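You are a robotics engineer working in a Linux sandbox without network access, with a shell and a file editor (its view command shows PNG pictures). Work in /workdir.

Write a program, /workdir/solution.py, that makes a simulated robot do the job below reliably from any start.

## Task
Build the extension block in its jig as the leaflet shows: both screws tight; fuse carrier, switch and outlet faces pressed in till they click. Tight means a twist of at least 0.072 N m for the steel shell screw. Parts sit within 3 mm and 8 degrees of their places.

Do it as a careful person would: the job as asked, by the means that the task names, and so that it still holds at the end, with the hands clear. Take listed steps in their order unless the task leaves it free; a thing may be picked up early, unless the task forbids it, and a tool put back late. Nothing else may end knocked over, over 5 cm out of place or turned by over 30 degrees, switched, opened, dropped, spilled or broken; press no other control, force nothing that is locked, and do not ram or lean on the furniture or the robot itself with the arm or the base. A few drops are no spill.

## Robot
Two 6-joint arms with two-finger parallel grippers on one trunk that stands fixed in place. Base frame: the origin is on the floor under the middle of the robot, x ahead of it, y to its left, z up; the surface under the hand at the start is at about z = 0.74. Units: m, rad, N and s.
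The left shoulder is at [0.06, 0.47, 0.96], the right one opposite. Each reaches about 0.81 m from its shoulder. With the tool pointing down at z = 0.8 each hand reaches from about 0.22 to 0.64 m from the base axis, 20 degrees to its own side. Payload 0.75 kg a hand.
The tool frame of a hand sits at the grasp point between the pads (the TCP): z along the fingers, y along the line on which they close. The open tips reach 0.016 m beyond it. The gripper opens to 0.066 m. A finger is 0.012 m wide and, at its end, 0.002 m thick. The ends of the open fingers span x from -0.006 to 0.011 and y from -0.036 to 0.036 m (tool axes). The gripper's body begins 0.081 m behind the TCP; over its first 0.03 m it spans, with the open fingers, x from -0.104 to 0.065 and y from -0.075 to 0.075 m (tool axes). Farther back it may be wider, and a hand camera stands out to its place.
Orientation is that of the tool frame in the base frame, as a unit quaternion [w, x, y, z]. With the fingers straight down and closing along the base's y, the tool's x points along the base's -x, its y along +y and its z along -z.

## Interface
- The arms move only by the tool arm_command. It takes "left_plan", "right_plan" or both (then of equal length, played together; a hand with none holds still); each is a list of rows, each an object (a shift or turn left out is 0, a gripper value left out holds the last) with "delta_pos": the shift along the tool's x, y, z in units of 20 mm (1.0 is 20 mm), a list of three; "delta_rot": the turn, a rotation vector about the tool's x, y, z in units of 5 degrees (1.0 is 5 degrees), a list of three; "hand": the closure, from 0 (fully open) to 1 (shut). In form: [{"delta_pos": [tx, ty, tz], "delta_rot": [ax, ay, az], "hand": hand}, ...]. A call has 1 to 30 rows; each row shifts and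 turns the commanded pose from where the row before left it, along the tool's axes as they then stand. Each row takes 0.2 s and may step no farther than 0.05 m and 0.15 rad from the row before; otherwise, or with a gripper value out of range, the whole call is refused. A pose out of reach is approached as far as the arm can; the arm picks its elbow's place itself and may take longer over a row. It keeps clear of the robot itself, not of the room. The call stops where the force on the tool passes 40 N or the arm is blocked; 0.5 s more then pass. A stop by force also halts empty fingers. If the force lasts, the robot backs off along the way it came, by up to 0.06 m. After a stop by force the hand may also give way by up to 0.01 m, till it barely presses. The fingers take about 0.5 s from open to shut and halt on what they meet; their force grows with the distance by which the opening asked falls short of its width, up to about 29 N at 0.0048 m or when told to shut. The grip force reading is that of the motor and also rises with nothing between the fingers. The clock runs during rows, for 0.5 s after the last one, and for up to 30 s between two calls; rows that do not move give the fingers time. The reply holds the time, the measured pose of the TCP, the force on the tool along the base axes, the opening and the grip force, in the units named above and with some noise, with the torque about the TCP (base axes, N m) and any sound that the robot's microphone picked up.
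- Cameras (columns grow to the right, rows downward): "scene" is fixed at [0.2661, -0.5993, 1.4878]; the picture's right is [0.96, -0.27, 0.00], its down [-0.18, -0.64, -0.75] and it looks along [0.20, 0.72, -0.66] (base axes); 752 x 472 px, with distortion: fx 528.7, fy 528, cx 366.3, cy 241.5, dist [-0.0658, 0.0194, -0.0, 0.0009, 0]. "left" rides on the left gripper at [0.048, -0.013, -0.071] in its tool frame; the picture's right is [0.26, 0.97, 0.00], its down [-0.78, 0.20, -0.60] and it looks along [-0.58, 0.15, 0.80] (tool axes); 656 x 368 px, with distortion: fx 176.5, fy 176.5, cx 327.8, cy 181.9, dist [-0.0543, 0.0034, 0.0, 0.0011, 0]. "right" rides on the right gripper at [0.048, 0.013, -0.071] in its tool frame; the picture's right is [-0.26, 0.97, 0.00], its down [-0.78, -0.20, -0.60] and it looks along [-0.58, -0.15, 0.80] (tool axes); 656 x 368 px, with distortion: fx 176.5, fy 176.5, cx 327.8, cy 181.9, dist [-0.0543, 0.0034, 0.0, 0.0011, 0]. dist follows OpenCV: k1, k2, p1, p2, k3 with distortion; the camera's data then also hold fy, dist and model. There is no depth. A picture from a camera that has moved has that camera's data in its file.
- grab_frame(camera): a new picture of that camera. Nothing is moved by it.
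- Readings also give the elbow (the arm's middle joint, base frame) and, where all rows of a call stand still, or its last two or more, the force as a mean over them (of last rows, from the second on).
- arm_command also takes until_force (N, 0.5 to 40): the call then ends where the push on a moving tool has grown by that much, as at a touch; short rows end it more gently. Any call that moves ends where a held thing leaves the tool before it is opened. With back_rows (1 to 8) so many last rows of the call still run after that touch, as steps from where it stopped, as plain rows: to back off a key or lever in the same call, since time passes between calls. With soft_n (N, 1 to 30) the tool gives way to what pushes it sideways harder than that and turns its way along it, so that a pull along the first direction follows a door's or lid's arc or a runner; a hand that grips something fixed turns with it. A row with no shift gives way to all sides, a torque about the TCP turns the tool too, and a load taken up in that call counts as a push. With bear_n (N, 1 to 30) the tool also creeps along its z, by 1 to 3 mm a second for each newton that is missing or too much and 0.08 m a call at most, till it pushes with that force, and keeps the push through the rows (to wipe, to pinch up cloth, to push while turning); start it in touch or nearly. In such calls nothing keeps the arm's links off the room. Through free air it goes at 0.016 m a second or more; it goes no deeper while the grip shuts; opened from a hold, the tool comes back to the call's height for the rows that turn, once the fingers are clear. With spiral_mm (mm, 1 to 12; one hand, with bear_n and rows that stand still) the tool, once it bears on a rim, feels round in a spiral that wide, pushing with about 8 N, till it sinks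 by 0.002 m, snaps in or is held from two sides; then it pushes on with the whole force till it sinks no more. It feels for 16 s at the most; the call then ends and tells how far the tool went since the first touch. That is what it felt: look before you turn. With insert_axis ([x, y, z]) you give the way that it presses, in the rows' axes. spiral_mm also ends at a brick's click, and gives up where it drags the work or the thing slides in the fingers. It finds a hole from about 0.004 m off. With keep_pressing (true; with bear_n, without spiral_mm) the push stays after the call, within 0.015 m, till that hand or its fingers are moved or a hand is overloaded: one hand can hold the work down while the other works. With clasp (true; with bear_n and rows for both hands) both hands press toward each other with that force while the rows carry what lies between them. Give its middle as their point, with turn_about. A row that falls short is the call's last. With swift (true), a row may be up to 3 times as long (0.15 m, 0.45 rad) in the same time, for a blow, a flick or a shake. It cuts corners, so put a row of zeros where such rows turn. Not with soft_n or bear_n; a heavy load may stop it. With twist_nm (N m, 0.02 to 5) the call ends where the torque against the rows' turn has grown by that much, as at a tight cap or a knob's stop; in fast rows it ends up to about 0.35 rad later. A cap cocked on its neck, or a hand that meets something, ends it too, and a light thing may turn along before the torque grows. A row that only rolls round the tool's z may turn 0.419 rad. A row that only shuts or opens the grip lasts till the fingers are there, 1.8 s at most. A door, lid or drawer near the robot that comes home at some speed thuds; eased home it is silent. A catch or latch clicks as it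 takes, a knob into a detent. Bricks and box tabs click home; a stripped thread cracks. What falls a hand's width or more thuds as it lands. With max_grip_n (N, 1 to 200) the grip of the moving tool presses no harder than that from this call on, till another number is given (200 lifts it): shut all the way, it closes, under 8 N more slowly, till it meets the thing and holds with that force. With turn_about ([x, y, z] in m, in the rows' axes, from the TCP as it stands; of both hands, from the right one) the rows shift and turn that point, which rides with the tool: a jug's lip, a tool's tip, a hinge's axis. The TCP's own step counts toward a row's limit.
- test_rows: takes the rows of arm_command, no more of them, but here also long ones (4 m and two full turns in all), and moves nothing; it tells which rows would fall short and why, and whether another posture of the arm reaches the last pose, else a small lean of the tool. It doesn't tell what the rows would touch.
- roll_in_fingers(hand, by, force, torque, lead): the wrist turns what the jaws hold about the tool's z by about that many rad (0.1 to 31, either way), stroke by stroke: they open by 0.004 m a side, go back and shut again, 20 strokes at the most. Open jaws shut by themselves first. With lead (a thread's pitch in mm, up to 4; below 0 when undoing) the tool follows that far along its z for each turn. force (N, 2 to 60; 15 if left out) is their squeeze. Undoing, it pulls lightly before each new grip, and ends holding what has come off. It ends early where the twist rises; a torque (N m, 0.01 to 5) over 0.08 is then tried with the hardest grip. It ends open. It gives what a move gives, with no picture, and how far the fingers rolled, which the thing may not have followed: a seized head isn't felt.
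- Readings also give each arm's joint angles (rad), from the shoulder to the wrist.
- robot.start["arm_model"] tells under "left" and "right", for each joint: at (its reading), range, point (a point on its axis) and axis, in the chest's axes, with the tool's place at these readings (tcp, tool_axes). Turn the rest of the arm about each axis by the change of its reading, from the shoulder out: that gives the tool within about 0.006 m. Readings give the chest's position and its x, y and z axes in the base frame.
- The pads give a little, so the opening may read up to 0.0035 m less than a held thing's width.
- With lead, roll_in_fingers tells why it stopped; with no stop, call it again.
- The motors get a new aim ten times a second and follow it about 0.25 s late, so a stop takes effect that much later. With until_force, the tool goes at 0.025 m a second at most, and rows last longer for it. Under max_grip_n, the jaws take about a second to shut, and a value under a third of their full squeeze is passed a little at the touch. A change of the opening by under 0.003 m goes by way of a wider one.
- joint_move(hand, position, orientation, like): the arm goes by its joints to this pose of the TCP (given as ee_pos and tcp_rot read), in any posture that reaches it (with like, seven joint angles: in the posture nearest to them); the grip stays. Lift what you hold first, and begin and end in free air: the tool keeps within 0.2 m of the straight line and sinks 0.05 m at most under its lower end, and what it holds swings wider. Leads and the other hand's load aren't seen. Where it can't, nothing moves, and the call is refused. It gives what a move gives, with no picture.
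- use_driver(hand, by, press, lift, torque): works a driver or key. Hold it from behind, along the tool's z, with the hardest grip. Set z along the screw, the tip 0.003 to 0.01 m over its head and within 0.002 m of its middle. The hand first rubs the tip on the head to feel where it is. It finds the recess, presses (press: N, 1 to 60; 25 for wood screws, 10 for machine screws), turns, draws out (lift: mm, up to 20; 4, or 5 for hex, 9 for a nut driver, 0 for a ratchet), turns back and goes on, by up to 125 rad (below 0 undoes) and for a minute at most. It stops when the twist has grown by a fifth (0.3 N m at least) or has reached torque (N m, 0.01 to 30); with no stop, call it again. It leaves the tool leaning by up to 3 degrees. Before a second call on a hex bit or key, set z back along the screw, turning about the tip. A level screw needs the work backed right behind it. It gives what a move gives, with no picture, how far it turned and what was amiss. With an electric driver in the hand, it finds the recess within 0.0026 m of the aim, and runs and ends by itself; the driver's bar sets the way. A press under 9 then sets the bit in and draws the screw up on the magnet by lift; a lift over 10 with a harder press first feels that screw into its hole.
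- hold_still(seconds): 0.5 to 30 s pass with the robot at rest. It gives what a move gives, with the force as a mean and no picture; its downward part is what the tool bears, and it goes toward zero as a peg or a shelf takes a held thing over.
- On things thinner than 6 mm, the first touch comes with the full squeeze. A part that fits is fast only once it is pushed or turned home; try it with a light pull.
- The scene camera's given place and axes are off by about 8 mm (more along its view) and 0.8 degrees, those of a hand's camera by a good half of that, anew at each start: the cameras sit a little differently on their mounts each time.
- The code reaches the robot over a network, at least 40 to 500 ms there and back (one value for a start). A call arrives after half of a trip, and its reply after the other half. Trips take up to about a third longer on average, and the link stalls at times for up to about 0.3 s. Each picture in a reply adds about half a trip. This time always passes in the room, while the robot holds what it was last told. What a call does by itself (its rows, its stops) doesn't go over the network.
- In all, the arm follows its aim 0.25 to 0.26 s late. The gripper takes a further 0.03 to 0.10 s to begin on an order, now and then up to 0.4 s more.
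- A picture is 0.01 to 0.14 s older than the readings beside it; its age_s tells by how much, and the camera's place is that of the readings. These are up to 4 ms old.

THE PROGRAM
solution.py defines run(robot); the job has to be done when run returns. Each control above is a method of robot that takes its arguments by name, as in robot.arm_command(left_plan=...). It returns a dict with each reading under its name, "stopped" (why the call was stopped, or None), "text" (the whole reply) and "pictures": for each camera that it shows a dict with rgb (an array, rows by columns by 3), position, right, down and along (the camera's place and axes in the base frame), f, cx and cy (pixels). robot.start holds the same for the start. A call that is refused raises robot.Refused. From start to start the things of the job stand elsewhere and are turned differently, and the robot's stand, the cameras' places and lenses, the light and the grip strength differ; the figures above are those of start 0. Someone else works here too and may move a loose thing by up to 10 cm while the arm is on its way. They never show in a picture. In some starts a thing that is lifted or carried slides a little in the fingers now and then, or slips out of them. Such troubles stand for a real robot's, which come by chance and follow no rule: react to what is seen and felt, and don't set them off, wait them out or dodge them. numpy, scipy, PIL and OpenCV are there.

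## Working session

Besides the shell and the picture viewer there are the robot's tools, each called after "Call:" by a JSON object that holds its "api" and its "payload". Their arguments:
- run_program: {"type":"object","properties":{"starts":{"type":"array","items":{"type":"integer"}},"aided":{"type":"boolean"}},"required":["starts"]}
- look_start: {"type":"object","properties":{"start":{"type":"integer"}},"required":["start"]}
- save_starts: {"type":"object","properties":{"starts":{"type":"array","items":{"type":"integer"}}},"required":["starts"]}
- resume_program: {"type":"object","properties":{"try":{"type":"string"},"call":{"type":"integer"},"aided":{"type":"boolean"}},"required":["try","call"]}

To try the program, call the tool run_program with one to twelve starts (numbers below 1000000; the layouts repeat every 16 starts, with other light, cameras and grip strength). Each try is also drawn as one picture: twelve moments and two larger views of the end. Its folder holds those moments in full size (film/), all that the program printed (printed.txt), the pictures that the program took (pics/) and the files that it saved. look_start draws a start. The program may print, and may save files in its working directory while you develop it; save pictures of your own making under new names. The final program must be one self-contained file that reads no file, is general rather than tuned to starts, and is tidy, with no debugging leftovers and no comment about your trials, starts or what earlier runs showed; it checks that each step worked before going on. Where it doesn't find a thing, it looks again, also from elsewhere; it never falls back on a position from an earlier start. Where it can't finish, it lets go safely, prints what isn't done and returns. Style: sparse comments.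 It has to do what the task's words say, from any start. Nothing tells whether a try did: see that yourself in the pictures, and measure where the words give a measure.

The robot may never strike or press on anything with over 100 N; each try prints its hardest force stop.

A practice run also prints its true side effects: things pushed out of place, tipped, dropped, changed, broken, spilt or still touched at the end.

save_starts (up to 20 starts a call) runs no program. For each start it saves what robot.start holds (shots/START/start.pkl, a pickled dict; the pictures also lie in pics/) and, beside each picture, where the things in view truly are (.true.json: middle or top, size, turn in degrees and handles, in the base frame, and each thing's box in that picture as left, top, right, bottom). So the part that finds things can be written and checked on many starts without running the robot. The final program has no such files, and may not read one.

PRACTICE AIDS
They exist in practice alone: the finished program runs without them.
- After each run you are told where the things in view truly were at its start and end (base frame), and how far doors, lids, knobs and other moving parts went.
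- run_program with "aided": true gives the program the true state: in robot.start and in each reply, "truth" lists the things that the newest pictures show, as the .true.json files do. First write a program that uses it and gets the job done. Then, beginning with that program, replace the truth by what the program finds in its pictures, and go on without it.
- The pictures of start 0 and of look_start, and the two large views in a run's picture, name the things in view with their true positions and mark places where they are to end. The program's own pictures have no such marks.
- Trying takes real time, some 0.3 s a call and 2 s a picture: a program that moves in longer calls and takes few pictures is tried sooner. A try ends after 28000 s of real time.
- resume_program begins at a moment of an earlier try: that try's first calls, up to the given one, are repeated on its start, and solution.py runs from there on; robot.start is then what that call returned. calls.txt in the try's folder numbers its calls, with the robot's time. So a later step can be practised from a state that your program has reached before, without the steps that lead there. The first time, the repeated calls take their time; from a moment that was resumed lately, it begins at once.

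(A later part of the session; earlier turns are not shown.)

```bash
cd /workdir; cat src/40_arm.py src/15_parts.py; cat dev/aid.py
```

```text
# ---------------------------------------------------------------- one arm

class Trouble(Exception):
    """A step did not work out; the caller retries."""


class Lost(Trouble):
    """The part is not where it was thought to be."""


OPEN, PAD_GIVE = .066, .0012
STIFFNESS = np.array([65, 200, 200, 40, 200, 13])
PARKED = {side: pose(downward(np.pi), [.27, sign * .47, 1.09]) for side, sign in (('left', 1), ('right', -1))}


def quaternion_pose(position, q):
    w, v = q[0], np.array(q[1:], float)
    return pose(rot(unit(v) * 2 * np.arctan2(norm(v), w)), position)


def camera_pose(picture):
    u, _, vt = np.linalg.svd(np.array([picture['right'], picture['down'], picture['along']]).T)
    return pose(u @ vt, picture['position'])


def between(A, B, step, turn=.08):
    """Poses on the straight way from A to B, without A."""
    way = gap(A, B)
    n = int(max(1, np.ceil(norm(way[:3]) / step), np.ceil(norm(way[3:]) / turn)))
    return [nudged(A, way * k / n) for k in range(1, n + 1)]


class Arm:
    """Poses are true ones: the readings plus the joint offsets that the calibration finds."""

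    def __init__(self, robot, side):
        self.robot, self.side, self.clicked = robot, side, False
        self.offset = self.usual_offset = np.zeros(6)
        self.read(robot.start)
        self.aim, self.goal = self.read_pose, self.q
        self.heading = self.slack = self.lag = np.zeros(6)
        self.opening, self.part, self.widths = OPEN, None, (0, 0)
        self.picture = robot.start['pictures'][side]
        self.given_mount = inv(self.read_pose) @ camera_pose(self.picture)
        self.mount = self.seen_mount = self.given_mount
        self.masks, self.mat_colour = {}, None

    def read(self, reply):
        self.reply = reply
        self.read_pose = quaternion_pose(reply[self.side + '_ee_pos'], reply[self.side + '_tcp_rot'])
        self.width = reply[self.side + '_gripper_width']
        self.listen(reply)

    def listen(self, reply):
        for sound in re.findall(r'snap|pop', ' '.join(re.findall(r'heard: .*', reply.get('text', '')))):
            self.clicked = sound == 'snap'

    @property
    def q(self):
        return inverse(self.side, self.read_pose) + self.offset

    @property
    def T(self):
        return forward(self.side, self.q)

    def correct(self, offset):
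        self.goal, self.offset = self.goal - self.offset + offset, offset

    def holds(self, tolerance=.0025):
        return self.widths[0] - tolerance < self.width + PAD_GIVE < self.widths[1] + tolerance

    def shut(self, least, most=0, rows=5):
        """Shuts the fingers on something that should be of this width, or of a width in this range."""
        self.stay(rows, opening=0)
        self.widths = least, max(least, most)
        self.opening = self.widths[1]

    def points(self):
        load = [apply(inv(self.part.grip), self.part.kind.skin)] if self.part else []
        return np.vstack([hand_points(self.opening), *load])

    def friction(self, q):
        """How far each joint's command has to lead it."""
        reach = np.hypot(*(chain(self.side, q)[2] - SHOULDER[self.side])[:2])
        band = .003 + .02 * reach
        return np.array([0, .005 - band, -.0065, 0, 0, 0]) + self.heading * [.0046, band, .0065, .0035, .003, .006]

    def send(self, aims, hand=None, **options):
        """Plays commanded poses; returns why the arm stopped early, if it did."""
        steps = []
        for T in aims:
            steps += between(steps[-1] if steps else self.aim, T, .047, .145)
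        for first in range(0, len(steps), 30):
            rows = []
            for T in steps[first:first + 30]:
                move, self.aim = inv(self.aim) @ T, T
                rows.append({'delta_pos': (move[:3, 3] / .02).tolist(), 'delta_rot': (rotvec(move) / (5 * DEG)).tolist()})
                if hand is not None:
                    rows[-1]['hand'] = float(hand)
            self.read(self.robot.arm_command(**{self.side + '_plan': rows}, **options))
            if self.reply['stopped']:
                self.aim, self.goal = self.read_pose, self.q
                return self.reply['stopped']
            if 'out of reach' in self.reply['text']:
                self.aim, self.goal = self.command(self.q), self.q
                return 'out of reach'

    def command(self, q, push=(0, 0, 0)):
        """The pose to ask for: each joint is led by its friction and by the force to be exerted."""
        lead = jacobian(self.side, q, forward(self.side, q)[:3, 3])[:3].T @ push / STIFFNESS
        return forward(self.side, q - self.offset + self.friction(q) + self.lag + lead)

    def play(self, path, opening=None, force=(0, 0, 0), **options):
        aims = []
        for q in path:
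            self.slack = np.clip(self.slack + (q - self.goal) / 5e-4, -1, 1)
            self.heading, self.goal = np.where(np.abs(self.slack) == 1, self.slack, self.heading), q
            aims.append(self.command(q, force))
        if opening is not None:
            self.opening = opening
        return self.send(aims, None if opening is None else 1 - opening / OPEN, **options)

    def move(self, *poses, step=.012, fine=False, **options):
        return self.play(self.line(*poses, step=step, fine=fine), **options)

    def stay(self, rows, **options):
        return self.play([self.goal] * rows, **options)

    def settle(self):
        """Goes on from where the arm is; the waist rests in the middle of its friction."""
        self.goal = self.q
        self.heading, self.slack = self.heading * [0, 1, 1, 1, 1, 1], self.slack * [0, 1, 1, 1, 1, 1]

    def relax(self):
        """Goes on from where the arm is, with all joints in the middle of their friction, where none creeps."""
        self.goal = self.q
        self.heading = self.slack = np.zeros(6)

    def reset(self):
        """The commanded pose drifts and cannot be read; after a move by the joints it is the measured one."""
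        self.relax()
        self.lag = np.zeros(6)
        T = self.read_pose
        with contextlib.suppress(self.robot.Refused):
            self.read(self.robot.joint_move(hand=self.side, position=T[:3, 3].tolist(),
                                            orientation=np.roll(Rotation.from_matrix(T[:3, :3]).as_quat(), 1).tolist(),
                                            like=list(self.reply[self.side + '_joint angles'])))
            self.aim, self.goal = self.read_pose, self.q

    def trim(self):
        """Learns from how far the free arm has missed its goal."""
        self.lag = np.clip(self.lag + (self.goal - self.q) * [0, .8, .6, .6, .6, .6], -.02, .02)
        self.settle()

    def feel_down(self, most):
        """Sinks in small steps until the hand no longer follows; tells whether it met something."""
        heights = [self.T[2, 3]]
        for _ in range(round(most / .002) + 2):
            self.move(shifted(forward(self.side, self.goal), -.002 * Z), fine=True)
            heights.append(self.T[2, 3])
            if len(heights) > 2 and heights[-3] - heights[-1] < .0011:
                note('   felt', (np.diff(heights) * 1e3).round(1))  #D
                return True

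    def without_waist(self, T):
        """T swung about the fingertips into the arm's present plane, since the waist only moves in jerks."""
        tips, wrist, waist = apply(T, .022 * Z), apply(T, -HAND * Z), self.goal[0]
        for _ in range(2):
            swing = level(waist + np.pi / 2) @ (wrist - SHOULDER[self.side]) / (wrist - tips)[2]
            T = nudged(T, np.r_[0, 0, 0, level(waist) * swing], tips)
            wrist = apply(T, -HAND * Z)
        return T

    def line(self, *poses, step=.012, fine=False, start=None):
        ends = [forward(self.side, self.goal) if start is None else start]
        ends += [self.without_waist(T) if fine else T for T in poses]
        return [inverse(self.side, T) for a, b in zip(ends, ends[1:]) for T in between(a, b, step)]

    def sweep(self, q0, q1, step=.012):
        """The straight way in joint space, without its start."""
        probes = [forward(self.side, q) for q in np.linspace(q0, q1, 5)]
        steps = np.array([gap(a, b) for a, b in zip(probes, probes[1:])])
        n = int(np.ceil(4 * max(norm(steps[:, :3]).max(), norm(steps[:, 3:]).max() * .15, 1e-6) / step))
        return np.linspace(q0, q1, n + 1)[1:]

    def raised(self, q, height):
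        T = forward(self.side, q)
        T[2, 3] = max(T[2, 3], height)
        inward = unit((SHOULDER[self.side] - T[:3, 3]) * [1, 1, 0])
        for pull in np.arange(0, .2, .01):
            if inverse(self.side, shifted(T, inward * pull))[2] > .6:
                break
        return np.clip(inverse(self.side, shifted(T, inward * pull)), LOWEST, HIGHEST)

    def route(self, goal, obstacles, margin):
        """Joint positions between which the straight ways to the goal are free, or None."""
        points, start = self.points(), self.goal
        ends = [(obstacles.arm_clearance(self.side, q, points), forward(self.side, q)[:3, 3]) for q in (start, goal)]

        def free(q):
            tip = forward(self.side, q)[:3, 3]
            need = min(margin, *(clearance - .002 + .1 * norm(tip - end) for clearance, end in ends))
            return obstacles.arm_clearance(self.side, q, points) > need

        def clear(*way):
            return all(free(q) for a, b in zip(way, way[1:]) for path in [self.sweep(a, b)]
                       for k in (2, 0, 1, 3) for q in path[k::4])

        low = max(end[2] for _, end in ends)
        for via in [[]] + [[self.raised(start, z), self.raised(goal, z)] for z in (low + .025, .88, .94, 1.02) if z > low]:
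            if clear(start, *via, goal):
                return [start, *via, goal]
        trees = [[start]], [[goal]]
        for k in range(500):
            own, other = trees[k % 2], trees[1 - k % 2]
            way = own[RANDOM.integers(len(own))]
            step = (RANDOM.normal(size=6) + [0, 0, 1, 0, 0, 0]) * [.04, .04, .04, .2, .2, .4] * RANDOM.uniform(.2, 1.3)
            q = inverse(self.side, nudged(forward(self.side, way[-1]), step))
            if allowed(q) and norm(q - way[-1]) < 1.5 and clear(way[-1], q):
                own.append(way + [q])
                rest = min(other, key=lambda end: norm(end[-1] - q) - 5 * forward(self.side, end[-1])[2, 3])
                if clear(q, rest[-1]):
                    way = (own[-1] + rest[::-1])[::1 - 2 * (k % 2)]
                    for i in range(len(way) - 2, 0, -1):
                        if clear(way[i - 1], way[i + 1]):
                            del way[i]
                    return way

    def paced(self, way, obstacles):
        """One joint position for each row; slow where there is little room."""
        points, rows = self.points(), []
        for a, b in zip(way, way[1:]):
            path = np.vstack([a, self.sweep(a, b)])
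            poses = [forward(self.side, q) for q in path]
            steps = np.array([gap(P, Q) for P, Q in zip(poses, poses[1:])])
            speed = np.clip([.7 * obstacles.arm_clearance(self.side, q, points) for q in path[1:]], .012, .036)
            time = np.r_[0, np.cumsum(np.maximum(norm(steps[:, :3]), norm(steps[:, 3:]) * .27) / speed + 1e-6)]
            ticks = np.linspace(0, time[-1], int(time[-1]) + 2)[1:]
            rows += [a + (b - a) * share for share in np.interp(ticks, time, np.linspace(0, 1, len(time)))] + [b]
        return rows

    def look(self):
        reply = self.robot.grab_frame(camera=self.side)
        self.picture = reply['pictures'][self.side]
        self.listen(reply)
        return self.view()

    def view(self):
        view = View(self.picture, np.eye(4))
        view.arm, view.width = self, self.width
        view.read_q = inverse(self.side, camera_pose(self.picture) @ inv(self.given_mount))
        self.locate(view)
        key = round(self.width / MM)
        if key not in self.masks:
            self.masks[key] = hand_mask(view, self.seen_mount, key * MM)
        view.range = self.masks[key]
        return view

    def locate(self, view):
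        view.tool = forward(self.side, view.read_q + self.offset)
        view.T = view.tool @ self.mount

    def find_camera(self, pictures):
        self.seen_mount, score = find_mount([View(p, self.given_mount) for p in pictures], self.width)
        self.mount, self.masks = self.seen_mount, {}
        return score


def along_x(points, z):
    return points[:, [2, 1, 0]] + [0, 0, z]


def ring(y, radius, z):
    points = lathe((radius, z), sides=10) + [0, y, 0]
    return list(zip(points, np.roll(points, 1, 0)))


class Kind:
    """A sort of part. Its frame has the origin under its middle and the jig's axes when it is in place.

    holds: (point, closing axis, width); the first is the one to assemble with.
    bites: how far the fingertips may reach past that point.
    depth: how far the part sinks into its seat; catch: how much of that is left when it meets its snap or thread.
    aside: a place next to its seat where it stands on the rim.
    sure: the worth of a fit to the pictures that leaves no doubt.
    patches: boxes on the part that are redder than the rest by contrast; they tell its top from its bottom.
    """

    def __init__(self, name, colours, shape, seats, holds, bites, depth, sure, aside, catch=0, twins=2, holes=(),
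                 patches=(), contrast=1):
        self.name, self.colours, self.shape, self.seats = name, colours, shape, seats
        self.sure, self.patches, self.contrast = sure, patches, contrast
        self.depth, self.catch, self.aside = depth * MM, catch * MM, np.r_[aside, 0, 0] * MM
        self.low, self.high = shape.corners.min(0), shape.corners.max(0)
        self.middle, self.size = (self.low + self.high) / 2, norm(self.high - self.low)
        self.long = self.size > .09
        self.skin = fill(*zip(self.low, self.high), .012)
        inner = RANDOM.uniform(self.low, self.high, (600, 3))
        self.inner = inner[shape.holds(inner)][:70] - self.middle
        margin = .003 + .02 * self.size
        self.outer = fill(*zip(self.low - margin, self.high + margin), margin + .1 * self.size) - self.middle
        self.outer = np.vstack([self.outer] + [np.array(hole) * MM - self.middle for hole in holes])
        self.twins = [at(yaw=2 * np.pi * k / twins) for k in range(twins)]
        self.grips = []
        for (point, axis, width), angle, flip, bite, twin in itertools.product(
                holds, np.arange(-180, 180, 7.5) * DEG, (0, np.pi), bites, self.twins[:max(1, twins // 2)]):
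            R = rot(axis * angle) @ rot(np.cross(Y, axis) * np.pi / 2) @ downward(flip)
            self.grips.append(Record(T=twin @ pose(R, (point + R @ [-PAD_X, 0, bite - 16]) * MM), width=width * MM, span=width * MM,
                                     cost=.12 * (bites[0] - bite), seating=axis is holds[0][1] and R[2, 2] < -.6))


STRIP = Kind('contact strip', ['brass'],
             Shape([box(0, 0, 96, 2.1, 0, 12.6)] + [box(x, 0, 8, 4, 11.6, 18.6) for x in (-34, 0, 34)]),
             [at(STRIP_X, y, FLOOR) for y in (STRIP_Y, -STRIP_Y)], [((0, 0, 14), Y, 4)], (6, 3, 0),
             depth=6.6, sure=1, aside=(2.5, 0))
SWITCH = Kind('switch', ['black', 'slate', 'red'],
              Shape([box(0, 0, 19.6, 25.6, .2, 27.6), box(0, 0, 14.8, 20.3, 27.6, 31.5)]),
              [at(SWITCH_X, 0, FLOOR)], [((0, 0, 19), Y, 26), ((0, 0, 19), X, 20), ((0, 0, 16), Z, 31)], (8, 5, 2, -1),
              depth=7, sure=1.18, aside=(1.6, 2), catch=4.4, patches=[box(0, 0, 16, 22, 28, 33)], contrast=.35)
FUSE = Kind('fuse carrier', ['blue'], Shape([box(0, 0, 11.7, 27.6, .2, 29.8)], marks=outline(0, 0, 2.4, 16.5, 29.8)),
            [at(FUSE_X, 0, FLOOR)], [((0, 0, 20), Y, 28), ((0, 0, 20), X, 12), ((0, 0, 15), Z, 30)], (9, 5, 2, -1),
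            depth=7, sure=1.15, aside=(1.6, 2), catch=4.4,
            patches=[box(0, 0, 14, 19, 12, 14.4), box(0, 0, 3, 17, 29, 31)], contrast=.25)
SLEEVE = Kind('cord sleeve', ['grey', 'slate'],
              Shape([box(0, 0, 13.8, 17.5, .2, 19.6), along_x(lathe((6.7, 7), (4.1, 24.1)), 11.7)]),
              [at(SLEEVE_X, 0, FLOOR)], [((0, 0, 13), Y, 18), ((8.5, 0, 11.7), X, 31)], (6, 3, 0, -2),
              depth=4.4, sure=.97, aside=(-2.6, 0), twins=1)
UPPER = Kind('upper shell', ['white'], Shape([slab(220, 56, 6, 0, 13.8)], UPPER_CUTS, step=2),
             [at(0, 0, RIM)], [((x, 0, 8), Y, 56) for x in (3, -22, 28)], (5, 2),
             depth=5, sure=1.02, aside=(1.6, 2), twins=1,
             holes=[(x + a, b, 12) for x in FACE_X + (SWITCH_X,) for a in (-5, 0, 5) for b in (-8, -3, 3, 8)])
SCREW = Kind('screw', ['steel'], Shape([lathe((4.5, 16.2), (4.5, 19.4)), lathe((2.1, 0), (2.1, 16.2))], step=1),
             [at(x, 0, LID - 16) for x in SCREW_X], [((0, 0, 18), Y, 9)], (4, 2),
             depth=16, sure=.9, aside=(0, 3.5), catch=5, twins=12)
FACE = Kind('outlet face', ['pink'], Shape([slab(31, 38.8, 3, 6.8, 11.8), box(0, 0, 25, 33, 0, 6.8)],
                                           marks=ring(9.5, 2.4, 11.8) + ring(-9.5, 2.4, 11.8)),
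            [at(x, 0, LID - 7) for x in FACE_X], [((0, 0, 9.5), Y, 39), ((0, 0, 9.5), X, 31)], (3, 1),
            depth=7, sure=1.1, aside=(1.2, 2), catch=4)
KINDS = STRIP, SWITCH, FUSE, SLEEVE, UPPER, SCREW, FACE


class Part:
    """T is its pose; grip is the pose of the tool that holds it, in the part's frame; misses are where grips failed."""

    def __init__(self, kind, T):
        self.kind, self.seat, self.grip, self.misses, self.detours = kind, None, None, [], 0
        self.place(T)

    def place(self, T):
        self.T = T
        if self.kind is SCREW and abs(T[2, 2]) < .9:
            self.T = T @ at(yaw=np.arctan2(T[2, 1], T[2, 0]))

    @property
    def centre(self):
        return apply(self.T, self.kind.middle)

    def block(self):
        return around(self.T, self.kind.shape.corners / MM, 'part')

    def solids(self):
        return [apply(self.T, solid * MM) for solid in self.kind.shape.solids]


import sys,time,pickle,traceback,os; sys.path.insert(0,'/workdir/dev')
from rec import Rec
np.set_printoptions(precision=3,suppress=True,linewidth=250)
NAMES={'grey cord sleeve':SLEEVE,'upper block shell':UPPER,'brass contact strip':STRIP,'blue fuse carrier':FUSE,'black mains switch':SWITCH,'steel shell screw':SCREW,'pink outlet face':FACE}
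DEV=Record(f=None,robot=None,n=0,S=None)
def short(x):
    if isinstance(x,(float,np.floating)): return round(float(x),2)
    if isinstance(x,(tuple,list)): return type(x)(short(y) for y in x)
    return x
def note(*a):
    if DEV.f is None: DEV.f=open('log.txt','w')
    print(f'[{getattr(DEV.robot,"n",0)} {getattr(DEV.robot,"now",0):.0f}s c{time.process_time():.0f}]',*[short(x) for x in a],file=DEV.f,flush=True)
def picture(v,items,tag):
    os.makedirs('dbg',exist_ok=True); w=copy.copy(v); w.cache={}; w.arm=None; w.rgb=None; w.range=None; w.mask=cv2.imencode('.png',(v.range==0).astype(np.uint8))[1]; w.side=v.arm.side; w.call=v.call=getattr(v,'call',DEV.robot.last)
    w.jig=DEV.S.jig; w.held=v.arm.part and (v.arm.part.kind.name,v.arm.part.grip); w.parts=[(p.kind.name,p.T,p.seat is not None) for p in DEV.S.parts]
    names={id(k.shape):n for n,k in NAMES.items()}; names.update({id(LOWER):'lower',id(CLOSED):'closed',id(MAT_SHAPE):'mat'})
    pickle.dump((vars(w),[(names.get(id(s)),T) for s,T in items]),open(f'dbg/{w.call:04d}_{tag}.pkl','wb'))
def start_id(robot):
    return min(range(16),key=lambda s:norm(np.array(pickle.load(open(f'/workdir/shots/{s}/start.pkl','rb'))['left_ee_pos'])-robot.start['left_ee_pos']))
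NOBODY=dict(centre=[0,0,0],tilt=-1,yaw=0,foot_top_z=[0,0],name='')
class Truth:
    def __init__(s,robot): s.r=robot; s.start=robot.start; s.Refused=robot.Refused; s.things=[]; s.n=0; s.now=0; s.last=0; s.add(robot.start); DEV.robot=s
    def __reduce__(s): return (str,('robot',))
    def add(s,r):
        new=r.get('truth') or []; s.now=r.get('time',s.now); s.new=new
        s.things=[t for t in s.things if not any(n['name']==t['name'] and (norm(np.subtract(n['centre'],t['centre']))<.02 or not any(w in t['name'] for w in('face','screw','strip','eye'))) for n in new)]+list(new)
    def __getattr__(s,name):
        if name.startswith('__'): raise AttributeError(name)
        def call(**kw):
            r=getattr(s.r,name)(**kw); s.n+=1; s.add(r)
            if name=='grab_frame': s.last=s.n
            tail=r['text'].split('chest axes')[-1].split('\n')[1:] if name!='grab_frame' else []
            if r.get('stopped') or tail: note('   >>',name,r.get('stopped') or '',' '.join(tail)[:400])
            return r
        return call
    def get(s,name): return [t for t in s.things if name in t['name']]
    def jig(s):
        t=s.get('lower block shell')
        return at(t[0]['centre'][0]*1e3,t[0]['centre'][1]*1e3,752,t[0]['yaw']*DEG) if t else DEV.S.jig
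    def true(s,kind,T):
        c=apply(s.jig()@inv(DEV.S.jig)@T,kind.middle)
        return min([t for t in s.new if NAMES.get(t['name']) is kind] or [t for t in s.things if NAMES.get(t['name']) is kind] or [NOBODY],key=lambda t:norm(t['centre']-c))
    def err(s,kind,T):
        t=s.true(kind,T); U=s.jig()@inv(DEV.S.jig)@T
        if t is NOBODY: return ''
        return f"err {((apply(U,kind.middle)-t['centre'])*1e3).round(0)} tilt {np.arccos(np.clip(T[2,2],-1,1))/DEG:.0f}/{t['tilt']} yaw {yaw_of(U)/DEG:.0f}/{t['yaw']}"
    def rel(s,part):
        "true place of a part relative to the lower shell"
        t=s.true(part.kind,part.T); J=s.jig()
        return f"true {(apply(inv(J),t['centre'])*1e3).round(0)} yaw {t['yaw']-yaw_of(J)/DEG:.0f} tilt {t['tilt']} z {[round((z-.752)*1e3) for z in t['foot_top_z']]}"
def checkpoint(S,tag):
    os.makedirs('state',exist_ok=True)
    d=dict(jig=S.jig,home=S.home,parts=[(p.kind.name,p.T,p.seat,p.grip) for p in S.parts],
           arms={h:{**{k:v for k,v in vars(a).items() if k not in('robot','reply','masks','part')},'part':a.part and S.parts.index(a.part)} for h,a in S.arms.items()})
    pickle.dump(d,open(f'state/{DEV.robot.n}.pkl','wb')); note('CHECKPOINT',tag)
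def restore(S,path):
    d=pickle.load(open(path,'rb')); S.jig,S.home=d['jig'],d['home']; S.parts=[]
    for n,T,seat,grip in d['parts']:
        k=[k for k in KINDS if k.name==n][0]; p=Part(k,T); p.T=T; p.grip=grip; p.seat=None if seat is None else min(k.seats,key=lambda s:norm((s-seat)[:3,3])); S.parts.append(p)
    for h,v in d['arms'].items():
        a=S.arms[h]; vars(a).update(v); a.part=None if v['part'] is None else S.parts[v['part']]; a.masks={}; a.view()
def resumed(robot,cls,first,state):
    from rec import Rec
    robot=Truth(Rec(robot)); robot.start=pickle.load(open(f'/workdir/shots/{first}/start.pkl','rb')); S=DEV.S=cls(robot); restore(S,state)
    r=robot.hold_still(seconds=.5)
    for a in S.arms.values(): a.read(r)
    return S
def f4(w): return (w*[1e3,1e3,1e3,1/DEG]).round(1).tolist()
def tz(F):
    "true foot height over the rim, centre height error, tilt, true xy from seat"
    k=F.kind; T=F.arm.T@inv(F.part.grip); t=DEV.robot.true(k,T); rim=inv(DEV.S.jig)@F.rim
    c=apply(inv(DEV.robot.jig()@rim),t['centre'])-k.middle
    return f"true z {(t['foot_top_z'][0]-.752-rim[2,3])*1e3:.0f} c {(c*1e3).round(0).astype(int).tolist()} t {t['tilt']}"
```

```bash
cd /workdir/runs; for d in 019_*; do echo $d; tail -n 2 $d/log.txt | cut -c1-200; grep -c grab_frame $d/calls.txt; wc -l < $d/calls.txt; done; grep -E "CHECKPOINT|TROUBLE|SEATED|DONE|TIGHT|END" 019_start9/log.txt | cut -c1-170; ls -la --time-style=full-iso 019_start9/state | head -40
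```

```text
019_start13
[983 2089s c266] jig 0.47 [ 0.7 -0.3  0.  -0.7 -5.2 -6.7]
[985 2100s c266] END 12 [ 0.3 -0.3  0.   0.   0.  -6.7]
164
985
019_start14
[590 1309s c125] jig 0.49 [-0.6  1.  -0.9  1.  -3.4 -2. ]
[592 1320s c126] END 13 [-1.   0.6  0.   0.   0.  -2. ]
83
592
019_start7
[668 1273s c144] jig 0.49 [-1.2 -0.2 -0.5  1.  -4.5 -7.7]
[670 1284s c144] END 13 [ 0.1  1.2  0.   0.   0.  -7.7]
95
670
019_start9
[824 1713s c205] jig 0.54 [ 0.7  0.3 -0.1  1.1 -3.2 -5.5]
[826 1724s c205] END 6 [-0.3  0.8  0.   0.   0.  -5.5]
150
826
[138 410s c119] CHECKPOINT stock
[227 590s c126] TROUBLE the screw is not held as it should be
[396 958s c167] CHECKPOINT near
[411 992s c169] CHECKPOINT carried
[472 1093s c172] TROUBLE the contact strip does not go in
[503 1150s c174] CHECKPOINT carried
[521 1176s c175] SEATED contact strip true [-37.   8.  12.] yaw 0 tilt 7 z [3, 22] False
[522 1176s c176] DONE contact strip true [-37.   8.  12.] yaw 0 tilt 7 z [3, 22] 0.93 0.59 0.32 [ 0.7  0.   0.6  2.5 -0.   3.2]
[522 1176s c176] CHECKPOINT contact strip
[539 1216s c177] CHECKPOINT carried
[560 1248s c178] SEATED contact strip true [-38.  -9.  12.] yaw 180 tilt 0 z [3, 22] False
[561 1248s c178] DONE contact strip true [-38.  -9.  12.] yaw 180 tilt 0 z [3, 22] 1.24 0.66 0.65 [ 0.4  0.9  0.8  0.3 -0.   3.3]
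[561 1248s c178] CHECKPOINT contact strip
[581 1291s c180] CHECKPOINT carried
[595 1312s c181] SEATED switch true [56. -0. 19.] yaw 181 tilt 0 z [3, 35] True
[595 1312s c181] CHECKPOINT switch
[604 1328s c182] TROUBLE the planned grip does not suit the fuse carrier
[619 1355s c183] CHECKPOINT carried
[634 1378s c184] SEATED fuse carrier true [28.  0. 18.] yaw 180 tilt 0 z [3, 33] True
[634 1378s c184] CHECKPOINT fuse carrier
[653 1409s c186] CHECKPOINT carried
[669 1434s c186] SEATED cord sleeve true [105.  -0.  13.] yaw -1 tilt 0 z [3, 23] False
[670 1434s c187] DONE cord sleeve true [105.  -0.  13.] yaw -1 tilt 0 z [3, 23] 0.93 0.41 0.56 [ 0.1 -0.1  0.4 -0.7  1.   2.8]
[670 1434s c187] CHECKPOINT cord sleeve
[689 1463s c189] CHECKPOINT carried
[706 1487s c189] SEATED upper shell true [-1. -1. 23.] yaw 0 tilt 0 z [16, 30] False
[707 1487s c190] DONE upper shell true [-1. -1. 23.] yaw 0 tilt 0 z [16, 30] 1.26 0.79 0.5 [-0.   0.  -0.  -0.7  1.2 -0.2]
[707 1487s c190] CHECKPOINT upper shell
[722 1516s c191] CHECKPOINT carried
[737 1540s c192] SEATED screw true [-100.   -0.   29.] yaw -2 tilt 0 z [19, 39] False
[738 1540s c192] DONE screw true [-100.   -0.   29.] yaw -2 tilt 0 z [19, 39] 0.79 0.32 0.43 [ 0.4 -1.  -0.8  0.7  0.3  0. ]
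[738 1540s c192] CHECKPOINT screw
[738 1540s c193] TROUBLE no way to grip the screw
[738 1540s c193] TROUBLE no way to grip the screw
[738 1540s c193] TROUBLE no way to grip the screw
[751 1577s c197] TROUBLE no way to grip the screw
[751 1577s c197] TROUBLE no way to grip the screw
[751 1577s c197] TROUBLE no way to grip the screw
[757 1587s c199] TROUBLE no way to grip the screw
[757 1587s c199] TROUBLE no way to grip the screw
[826 1724s c205] END 6 [-0.3  0.8  0.   0.   0.  -5.5]
total 24216
drwxr-xr-x 2 agent agent    4096 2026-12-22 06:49:56.305740786 +0000 .
drwxr-xr-x 6 agent agent    4096 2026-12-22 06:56:25.595128250 +0000 ..
-rw-r--r-- 1 agent agent 1454516 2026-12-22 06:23:47.519060767 +0000 138.pkl
-rw-r--r-- 1 agent agent 1454607 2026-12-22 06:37:11.627808515 +0000 396.pkl
-rw-r--r-- 1 agent agent 1454846 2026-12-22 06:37:41.314955640 +0000 411.pkl
-rw-r--r-- 1 agent agent 1454846 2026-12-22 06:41:23.715379198 +0000 503.pkl
-rw-r--r-- 1 agent agent 1454845 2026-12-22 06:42:14.975644535 +0000 522.pkl
-rw-r--r-- 1 agent agent 1455008 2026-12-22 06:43:01.314179876 +0000 539.pkl
-rw-r--r-- 1 agent agent 1455007 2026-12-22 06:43:58.056267864 +0000 561.pkl
-rw-r--r-- 1 agent agent 1455170 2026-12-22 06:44:37.796622552 +0000 581.pkl
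-rw-r--r-- 1 agent agent 1455169 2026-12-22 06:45:07.633986621 +0000 595.pkl
-rw-r--r-- 1 agent agent 1455332 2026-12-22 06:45:58.517504674 +0000 619.pkl
-rw-r--r-- 1 agent agent 1455331 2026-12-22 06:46:29.836303742 +0000 634.pkl
-rw-r--r-- 1 agent agent 1455488 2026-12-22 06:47:02.307612237 +0000 653.pkl
-rw-r--r-- 1 agent agent 1455487 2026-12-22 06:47:36.495705278 +0000 670.pkl
-rw-r--r-- 1 agent agent 1455656 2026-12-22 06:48:12.982575283 +0000 689.pkl
-rw-r--r-- 1 agent agent 1455655 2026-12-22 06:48:54.951309130 +0000 707.pkl
-rw-r--r-- 1 agent agent 1455812 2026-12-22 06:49:24.413847023 +0000 722.pkl
-rw-r--r-- 1 agent agent 1455811 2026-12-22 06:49:56.306628325 +0000 738.pkl
```

```bash
cd /workdir; cat src/55_finding.py
```

```text
# ---------------------------------------------------------------- finding the parts

# Red over green, blue over green and brightness, as logarithms relative to the mat: their means and spreads.
COLOURS = {
    'mat': ((0, 0, 0), (.045, .035, .45)),
    'bench': ((.26, -.02, .35), (.035, .027, .25)),
    'shade': ((.28, -.04, -.45), (.04, .035, .35)),
    'wood': ((.42, -.27, .1), (.08, .07, .4)),
    'white': ((.23, .02, .72), (.035, .027, .17)),
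    'grey': ((.21, .07, -.2), (.04, .035, .33)),
    'slate': ((.23, .06, -.65), (.035, .03, .17)),
    'black': ((.17, .03, -1.1), (.09, .08, .3)),
    'red': ((1.2, -.05, -.5), (.3, .1, .5)),
    'blue': ((-.25, .45, -.1), (.17, .1, .5)),
    'pink': ((.44, .06, .45), (.06, .04, .35)),
    'brass': ((.33, -.65, -.6), (.1, .17, .5)),
}


def tints(view):
    logs = cv2.GaussianBlur(np.log(view.rgb + np.float32(8)), (0, 0), .6)
    raw = cv2.transform(logs, np.array([[1, -1, 0], [0, -1, 1], [1 / 3] * 3]))
    few = raw[::3, ::3][view.range[::3, ::3] > 0]
    if view.arm.mat_colour is None:
        view.arm.mat_colour = np.median(few[(few[:, 0] < -.07) & (few[:, 1] < .05)], 0)
    mat = few[(np.abs(few - view.arm.mat_colour) < (.06, .06, .6)).all(1)]
    return raw - (np.median(mat, 0) if len(mat) > 300 else view.arm.mat_colour)


def speckle(tint):
    """How much each pixel's surroundings are colourless and vary in every direction, as a screw's do."""
    gy, gx = np.gradient(tint[..., 2])
    a, b, c = (cv2.GaussianBlur(product, (0, 0), 1.5) for product in (gx * gx, gx * gy, gy * gy))
    least = np.maximum((a + c) / 2 - np.hypot((a - c) / 2, b), 0)
    return least / (least + .03 ** 2) / (1 + ((tint[..., 0] - .22) / .1) ** 4 + ((tint[..., 1] - .03) / .08) ** 4)


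def chance(view, colours):
    """A picture of how likely each pixel has one of the colours, from 0 to 255."""
    if 'mat' not in view.cache:
        tint = tints(view)
        odds = {name: 1 / (1 + cv2.transform((tint - np.float32(mean)) ** 2, np.array([spread]) ** -2.) / 6) ** 4
                for name, (mean, spread) in COLOURS.items()}
        total = sum(odds.values()) + 1e-5
        view.cache.update({name: (255 * part / total).astype(np.uint8) for name, part in odds.items()})
        view.cache['redness'] = np.clip(150 * (tint[..., 0] + .5), 0, 255).astype(np.uint8)
    if colours == ['steel'] and 'steel' not in view.cache:
        view.cache['steel'] = (255 * speckle(tints(view))).astype(np.uint8)
    return sum(view.cache[name] for name in colours)


def masked(view, solids, behind=False):
    """The view with the given convex solids blanked out, or only what lies behind them."""
    view = copy.copy(view)
    view.range = view.range.copy()
    for points in solids:
        offset = points - view.T[:3, 3]
        if (offset @ view.T[:3, 2] > .33 * norm(offset)).any():
            hull, cover = cv2.convexHull(view.project(points).round().astype(np.int32)), np.zeros(view.range.shape, np.uint8)
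            cv2.polylines(cv2.fillConvexPoly(cover, hull, 1), [hull], True, 1, 3)
            np.minimum(view.range, np.int16(behind * norm(offset.mean(0)[:2]) / MM), view.range, where=cover > 0)
    return view


def presence(kind, views, points):
    """How well the views agree that each point (an array of rows and columns) has the kind's colour."""
    total, weight = 0, 2.5
    for view in views:
        uv = view.project(points)
        near = view.sees(points, uv) * .32 / norm(points - view.T[:3, 3]) ** 2
        total = total + near * sample(chance(view, kind.colours), uv, cv2.INTER_LINEAR) / 255
        weight = weight + near
    return total / weight


def peaks(kind, image, cell):
    """Where a map of the kind's colour looks like the kind seen from above."""
    if kind is not UPPER:
        return cv2.GaussianBlur(image, (0, 0), .15 * kind.size / cell)
    best = 0
    for yaw in np.arange(0, 360, 6) * DEG:
        kernel = np.zeros((65, 65))
        for points, sign in (kind.inner, 1), (kind.outer, -1):
            index = (points @ rot(Z * yaw).T / cell).round().astype(int) + 32
            np.add.at(kernel, (index[:, 1], index[:, 0]), sign / len(points))
        best = np.maximum(best, cv2.filter2D(cv2.GaussianBlur(image, (0, 0), .8), -1, kernel))
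    return best


def agreement(kind, T, views):
    """How much more of the kind's colour lies within its outline than around it; likewise the redness of its patches."""
    sums = np.zeros((4, 2))
    for view in views:
        ray = unit(apply(T, kind.middle) - view.T[:3, 3])
        u = unit(np.cross(ray, T[:3, np.argmax(kind.high - kind.low)] + 1e-3))
        axes = np.array([u, np.cross(ray, u)])
        flat = (kind.outer @ T[:3, :3].T) @ axes.T
        grid = np.stack(np.meshgrid(*np.linspace(flat.min(0), flat.max(0), 36).T), -1).reshape(-1, 2)
        points = apply(T, kind.middle) + grid @ axes
        points = points[view.sees(points)]
        if len(points) < 30:
            continue
        origin = apply(inv(T), view.T[:3, 3])
        rays = unit(apply(inv(T), points) - origin)
        depth = kind.shape.cast(origin, rays)[0]
        uv, weight = view.project(points)[None], norm(origin) ** -2
        groups = [(depth < 9, depth == 9, kind.colours)]
        if kind.patches:
            hits = (origin + rays * depth[:, None]) / MM
            on = np.any([((hits > patch.min(0)) & (hits < patch.max(0))).all(1) for patch in kind.patches], 0)
            groups.append((on, ~on & (depth < 9), ['redness']))
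        for k, (inside, outside, colours) in enumerate(groups):
            values = sample(chance(view, colours), uv, cv2.INTER_LINEAR)[0] / 255
            sums[2 * k:2 * k + 2] += [[weight * values[where].sum(), weight * where.sum()] for where in (inside, outside)]
    means = sums[:, 0] / (sums[:, 1] + 1e-9)
    return means[0] - means[1], np.clip((means[2] - means[3]) / kind.contrast, -.3, 1)


def best_of(fits):
    return max(fits, key=lambda found: found.worth, default=None)


def flat_poses(kind):
    if kind is SCREW:
        return [np.eye(3), rot(Y * 81.5 * DEG), rot(Y * np.pi)]
    sides = [rot(X * np.pi / 2), rot(Y * np.pi / 2)] + [rot(-X * np.pi / 2), rot(-Y * np.pi / 2)] * (kind is SLEEVE)
    return [np.eye(3), rot(X * np.pi)] + sides[:{FACE: 0, UPPER: 0, STRIP: 1}.get(kind, 4)]


class Finder(Survey):
    def __init__(self, robot):
        super().__init__(robot)
        self.parts = []

    def resting(self, kind, R, spots):
        """The heights of a part's middle at which it touches the board or the bench."""
        rims = np.vstack([fill(*zip(solid.min(0), solid.max(0)), 14 if kind.size < .1 else 30) for solid in
                          kind.shape.solids]) * MM if kind is not SCREW else kind.shape.corners
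        points = (rims - kind.middle) @ np.swapaxes(R, -1, -2) + (spots * [1, 1, 0])[..., None, :]
        ground = self.jig[2, 3] - BOARD_THICKNESS * MM * (inside_board(apply(inv(self.jig), points)) < .0025)
        return (ground - points[..., 2]).max(-1)

    def guesses(self, kind, views, spot, loose):
        """Poses near the spot that fill the space of the kind's colour, found by random climbing."""
        cell = np.clip(kind.size / 50, .0015, .004)
        reach = .62 * kind.size + .014
        low = np.r_[spot[:2] - reach, self.jig[2, 3] - .013]
        shape = (np.array([2 * reach, 2 * reach, .08 if loose else .058]) / cell).astype(int)
        cells = low + cell * np.moveaxis(np.indices(shape), 0, -1)
        volume = presence(kind, views, cells.reshape(shape[0], -1, 3)).reshape(shape)
        probes = np.vstack([kind.inner, kind.outer])
        weights = np.r_[np.full(len(kind.inner), 1 / len(kind.inner)), np.full(len(kind.outer), -1 / len(kind.outer))]

        def rate(R, p):
            rest = self.resting(kind, R, p)
            p[..., 2] = np.maximum(p[..., 2], rest) if loose else rest
            index = np.clip((probes @ np.swapaxes(R, -1, -2) + (p - low)[..., None, :]) / cell + .5, 0, shape - 1)
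            return volume[tuple(np.moveaxis(index.astype(int), -1, 0))] @ weights

        def turns(vectors):
            return Rotation.from_rotvec(vectors.reshape(-1, 3)).as_matrix().reshape(*vectors.shape, 3)

        flats = flat_poses(kind)
        tips = flats + [np.eye(3)] * 2 + flats[1:] * loose
        sector = np.tile(np.arange(4), len(tips))
        tilting = np.repeat(np.arange(len(tips)) >= len(flats), 4)
        lean = np.c_[tilting, tilting, 0 * tilting][:, None] * min(.45, .025 / kind.size)
        size = (len(sector), 70, 3)
        R = (turns(RANDOM.normal(size=size) * lean)
             @ turns(Z * (sector[:, None, None] + RANDOM.random(size)[..., :1]) * np.pi / 2) @ np.repeat(tips, 4, 0)[:, None])
        p = spot + RANDOM.normal(size=size) * (.003 + .06 * kind.size)
        for scale in np.geomspace(1, .1, 10):
            score = rate(R, p)
            pick = np.arange(len(R)), score.argmax(1)
            R, p, score = R[pick], p[pick], score[pick]
            noise = RANDOM.normal(size=(2, len(R), 24, 3)) * scale * (np.arange(24) > 0)[:, None]
            found = sorted(zip(score, tilting, R, p), key=lambda entry: .03 * entry[1] - entry[0])
            R = turns(noise[0] * (lean * .5 + Z * min(.35, .03 / kind.size))) @ R[:, None]
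            p = p[:, None] + noise[1] * (.003 + .03 * kind.size)
        poses = []
        for score, tilted, R, p in found:
            T = pose(R, p - R @ kind.middle)
            if score > max(.7 * found[0][0], .05) and not any(
                    norm(gap(T, other @ twin)[3:]) < .25 and flat != tilted for other, flat in poses for twin in kind.twins):
                poses.append((T, not tilted))
        return poses[:8]

    def weigh(self, kind, T, flat, views, spread=None):
        """Fits a guess to the edges and rates it."""
        spread = spread or ((3, 3, .6, .3, .3, 8) if flat else (3, 3, 2, 8, 8, 8))
        found = fit([kind.shape], T, views, spread, (3, 2, 1.5), pivot=kind.middle)
        found.colour, patch = agreement(kind, found.T, views)
        found.flat = flat
        found.worth = (found.score + .7 * found.colour + .3 * patch + .02 * np.round(found.T[2, 2])
                       + (.15 if kind is SCREW else .1) * flat)
        return found

    def flat_guesses(self, kind, views, spot):
        """For each way of lying flat near the spot, the poses whose edges match best."""
        for tip in flat_poses(kind):
            options = []
            for yaw in np.arange(0, 360 / (len(kind.twins) if abs(tip[2, 2]) > .9 else 1), min(15, .6 / kind.size)) * DEG:
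                R, middles = rot(Z * yaw) @ tip, spot + lattice((9, 9, 0), 1.5)
                middles[:, 2] = self.resting(kind, R, middles)
                T = pose(R, spot - R @ kind.middle)
                match = edge_match(kind.shape, T, views, middles - spot, 1.2)
                options.append((match.max(), shifted(T, middles[match.argmax()] - spot)))
            options.sort(key=lambda option: -option[0])
            yield from [T for _, T in options[:3]]

    def leaning_guesses(self, kind, T):
        centre = apply(T, kind.middle)
        for angle, way in itertools.product((15, 32), np.arange(0, 360, 45) * DEG):
            R = rot(level(way) * angle * DEG) @ T[:3, :3]
            yield pose(R, np.r_[centre[:2], max(centre[2], self.resting(kind, R, centre))] - R @ kind.middle)

    def identify(self, kind, views, spot, loose=False, misses=()):
        """The best pose for a part of the kind near the spot, or None; poses at which a grip has failed count less."""
        points = spot + lattice([kind.size * .4 / MM] * 2 + [0], kind.size * .4 / MM)
        sights = [view.sees(points).mean() ** 2 / norm(view.T[:3, 3] - spot) for view in views]
        views = [views[k] for k in np.argsort(sights)[::-1] if sights[k] > .1][:7]
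        if len(views) < 2:
            return None

        def rate(T, flat):
            found = self.weigh(kind, T, flat, views if kind is SCREW else views[:4])
            found.worth -= .08 * sum(norm(apply(found.T, kind.middle) - miss) < .005 for miss in misses)
            return found

        best = best_of([rate(T, flat) for T, flat in self.guesses(kind, views, spot, loose)])
        if best and .35 < best.worth < 1.25 and kind is not UPPER:
            centre = apply(best.T, kind.middle)
            best = best_of([best] + [rate(T, True) for T in self.flat_guesses(kind, views[:3], centre)])
            propped = loose or abs(inside_board(apply(inv(self.jig), centre))) < kind.size / 2
            for _ in range(2):
                if propped and best.worth < 1.12 and kind is not SCREW:
                    best = best_of([best] + [rate(T, False) for T in self.leaning_guesses(kind, best.T)])
        if best and self.walls().distances(apply(best.T, kind.middle[None])).min() > .004 + .1 * kind.size:
            return best

    def walls(self, parts=()):
        return Obstacles([b for b in self.furniture() if b.name in ('leaflet', 'neighbour')] + [p.block() for p in parts]
                         + [block(self.home, (-770, BENCH_END), (-400, 400), (-12, 40))])

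    def screened(self, kind, views, others, spot=None):
        """The views without what could be taken for the kind, unless it lies under the spot."""
        solids = [solid for part in others for solid in part.solids() if part.kind is kind or kind in (SLEEVE, SCREW)]
        if kind in (UPPER, SLEEVE, SCREW):
            solids += [apply(self.jig, solid * MM) for solid in (slab(220, 56, 6, 0, 18), box(-100, 0, 10, 10, 0, 27),
                                                                 box(79, 0, 10, 10, 0, 27))]
        solids += [apply(self.jig, LABEL * MM)] * (kind is SCREW)
        if spot is not None:
            solids = [solid for solid in solids if not ((solid.min(0) < spot) & (spot < solid.max(0)))[:2].all()]
        tall = [apply(frame, solid * MM) for frame, x, y in ((self.jig, 237, -107), (self.home, 334, 24))
                for solid in (box(x, y, 30, 30, 0, 58), box(x, y, 32, 32, 108, 208))]
        views = [masked(masked(view, solids), tall, True) for view in views]
        for view in views:
            view.board = inv(self.jig)
        return views

    def detect(self, kind, views, others, count, loose=False, margin=-12):
        """The likeliest parts of a kind in the views, the best first."""
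        cell = 2 if kind is SCREW else 4
        xs, ys = (np.arange(low - margin, high + margin, cell) for low, high in AREA)
        ground = apply(self.home, np.stack([*np.meshgrid(xs, ys), np.zeros((len(ys), len(xs)))], -1) * MM)
        ground[..., 2] -= BOARD_THICKNESS * MM * (inside_board(apply(inv(self.jig), ground)) < 0)
        views, found = self.screened(kind, views, others), []
        heights = {SCREW: (.004, .017), UPPER: (.011, .022)}.get(kind, (.012,)) + (.025, .034) * loose
        layers = [peaks(kind, presence(kind, views, ground + Z * h), cell * MM) for h in heights]
        score, layer = np.max(layers, 0), np.argmax(layers, 0)
        walls = self.walls(others)
        for _ in range(count + 10):
            peak = np.unravel_index(score.argmax(), score.shape)
            spot = ground[peak] + Z * heights[layer[peak]]
            if score[peak] < .05 or sum(f.worth > kind.sure for f in found) >= count or len(found) > count + 3:
                break
            score[norm(ground - ground[peak]) < .008 + .25 * kind.size] = 0
            best = self.identify(kind, views, spot, loose) if walls.distances(spot[None]).min() > -.002 else None
            if best:
                found.append(best)
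            if best and best.worth > kind.sure - .25:
                views = [masked(view, Part(kind, best.T).solids()) for view in views]
                score[norm((ground - apply(best.T, kind.middle))[..., :2]) < .5 * kind.size] = 0
        return sorted(found, key=lambda f: -f.worth)

    def shell(self):
        return CLOSED if any(part.kind is UPPER and part.seat is not None for part in self.parts) else LOWER

    def look(self, arm, exact=False, again=False):
        """A close picture, in which the board, or the shell alone, tells where the hand truly is."""
        view = arm.look()
        if arm.part:
            arm.part.T = view.tool @ inv(arm.part.grip)
        clear = [masked(view, [solid for part in self.parts if part.kind is not UPPER or part.seat is None
                               for solid in part.solids()])]
        shell, pivot, T = self.shell(), apply(inv(self.jig), apply(view.tool, .02 * Z)), self.jig
        exact = exact and len(shell.edges(T, clear[0]).points) > 150
        if not (exact and again):
            T = fit([MAT_SHAPE], T, clear, (2, 2, 1.2, .25, .25, .25), (8, 5), pivot=pivot).T
            found = fit([MAT_SHAPE, shell], T, clear, (1.5, 1.5, 1, .2, .2, .2), (4, 3, 2), pivot=pivot)
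            T = found.T
        if exact:
            shifts = lattice((2, 2, 1) if again else (6, 6, 2), 1)
            T = shifted(T, shifts[(edge_match(shell, T, clear, shifts, 1., 200) - (norm(shifts) / .04) ** 2).argmax()])
            found = fit([shell], T, clear, (2, 2, 2, .6, .6, .6), (3, 2, 1.5, 1.5, 1.2), pivot=pivot)
            T = found.T
        arm.correct(wrap(inverse(arm.side, self.jig @ inv(T) @ view.tool) - view.read_q))
        before = view.tool  #D
        arm.locate(view)
        note('   look', found.score, int(found.count), (gap(before, view.tool) * 1e3).round(1))  #D
        picture(view, [(MAT_SHAPE, self.jig), (shell, self.jig)], 'look')  #D
        return view

    def others(self, part):
        return [other for other in self.parts if other is not part]

    def inspect(self, spot, reach, distances):
        """Pictures of a spot's surroundings from three sides."""
        arm = self.nearest_arm(spot)
        points = np.r_[spot[:2], self.jig[2, 3] + .008] + lattice((reach, reach, 0), reach / 2)
        return [self.look(arm) for _ in self.tour(arm, points, 3, distances, .03)]

    def examine(self, part, spot, loose):
        """Identifies the part from close by; a doubtful fit gets more pictures."""
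        kind, views = part.kind, []
        spot = np.r_[spot[:2], min(spot[2], self.jig[2, 3] + .025)]
        for _ in range(2):
            views += self.inspect(spot, 400 * kind.size + 8, (.12 + .3 * kind.size, .17 + .3 * kind.size))
            found = self.identify(kind, self.screened(kind, views, self.others(part), spot), spot, loose, part.misses)
            note('  find', kind.name, found and (found.worth, found.score, found.colour), found and DEV.robot.err(kind, found.T))  #D
            [picture(view, [(kind.shape, found.T)], 'find') for view in views[-3:] if found]  #D
            if not found:
                break
            spot = apply(found.T, kind.middle)
            if not kind.sure - .35 < found.worth < kind.sure - .05:
                break
        return found, views

    def find(self, part, views=(), spots=None):
        """Looks for a part until close pictures confirm it: where it was, then around there, then everywhere."""
        kind, views, loose = part.kind, list(views), not views
        spots, tried, fits = [part.centre] if spots is None else spots, [], []
        for scope in 'near', 'wide', None:
            for spot in spots:
                found, close = self.examine(part, spot, loose)
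                if found and found.worth > kind.sure - .13:
                    return part.place(found.T)
                views, tried, fits = views + close, tried + [spot], fits + [found] * bool(found)
            if scope == 'near':
                views += self.inspect(part.centre, 120, (.17, .28))
            elif fits and best_of(fits).worth > kind.sure - .25:
                break
            elif scope == 'wide':
                views = [self.look(arm) for arm in self.arms.values() for _ in self.tour_half(arm)]
            spots = [apply(found.T, kind.middle) for found in self.detect(kind, views, self.others(part), 1, loose, 0)
                     if found.worth > kind.sure - .45] if scope else []
            spots = [spot for spot in spots if all(norm(spot - old) > .008 for old in tried)][:2 + (scope == 'wide')]
        if not fits or best_of(fits).worth < kind.sure - .35:
            raise Trouble(f'the {kind.name} was not found')
        part.place(best_of(fits).T)

    def take_stock(self):
        doubts = []
        for kind in FACE, FUSE, SWITCH, STRIP, UPPER, SLEEVE, SCREW:
            count = len(kind.seats)
            found = self.detect(kind, self.views, self.parts, count)
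            spare = [apply(f.T, kind.middle) for f in found[count:count + 2]]
            for k in range(count):
                part = Part(kind, found[k].T if k < len(found) else self.jig @ at(*FREE_MIDDLE))
                self.parts.append(part)
                note('stock', kind.name, k < len(found) and (round(found[k].worth, 2), found[k].flat), DEV.robot.err(kind, part.T))  #D
                if k >= len(found) or found[k].worth < kind.sure or part.T[2, 2] < .99:
                    doubts.append((part, [part.centre] + spare))
        for view in self.views:
            view.cache.clear()
        for part, spots in doubts:
            with contextlib.suppress(Trouble):
                self.find(part, self.views, spots)
        self.views = []

    def review(self, parts):
        """Looks whether the loose parts still lie where they did, and finds those that don't."""
        loose, views = [part for part in parts if part.seat is None], []
        for arm in self.arms.values():
            points = np.array([part.centre for part in loose if self.nearest_arm(part.centre) is arm])
            if len(points):
                views += [self.look(arm) for _ in self.tour(arm, points, min(1 + len(points) // 2, 3), (.18, .3), .04)]
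        for part in loose:
            seen = agreement(part.kind, part.T, self.screened(part.kind, views, self.others(part), part.centre))[0]
            note('review', part.kind.name, seen, DEV.robot.err(part.kind, part.T))  #D
            if seen < .12:
                with contextlib.suppress(Trouble):
                    self.find(part)
```

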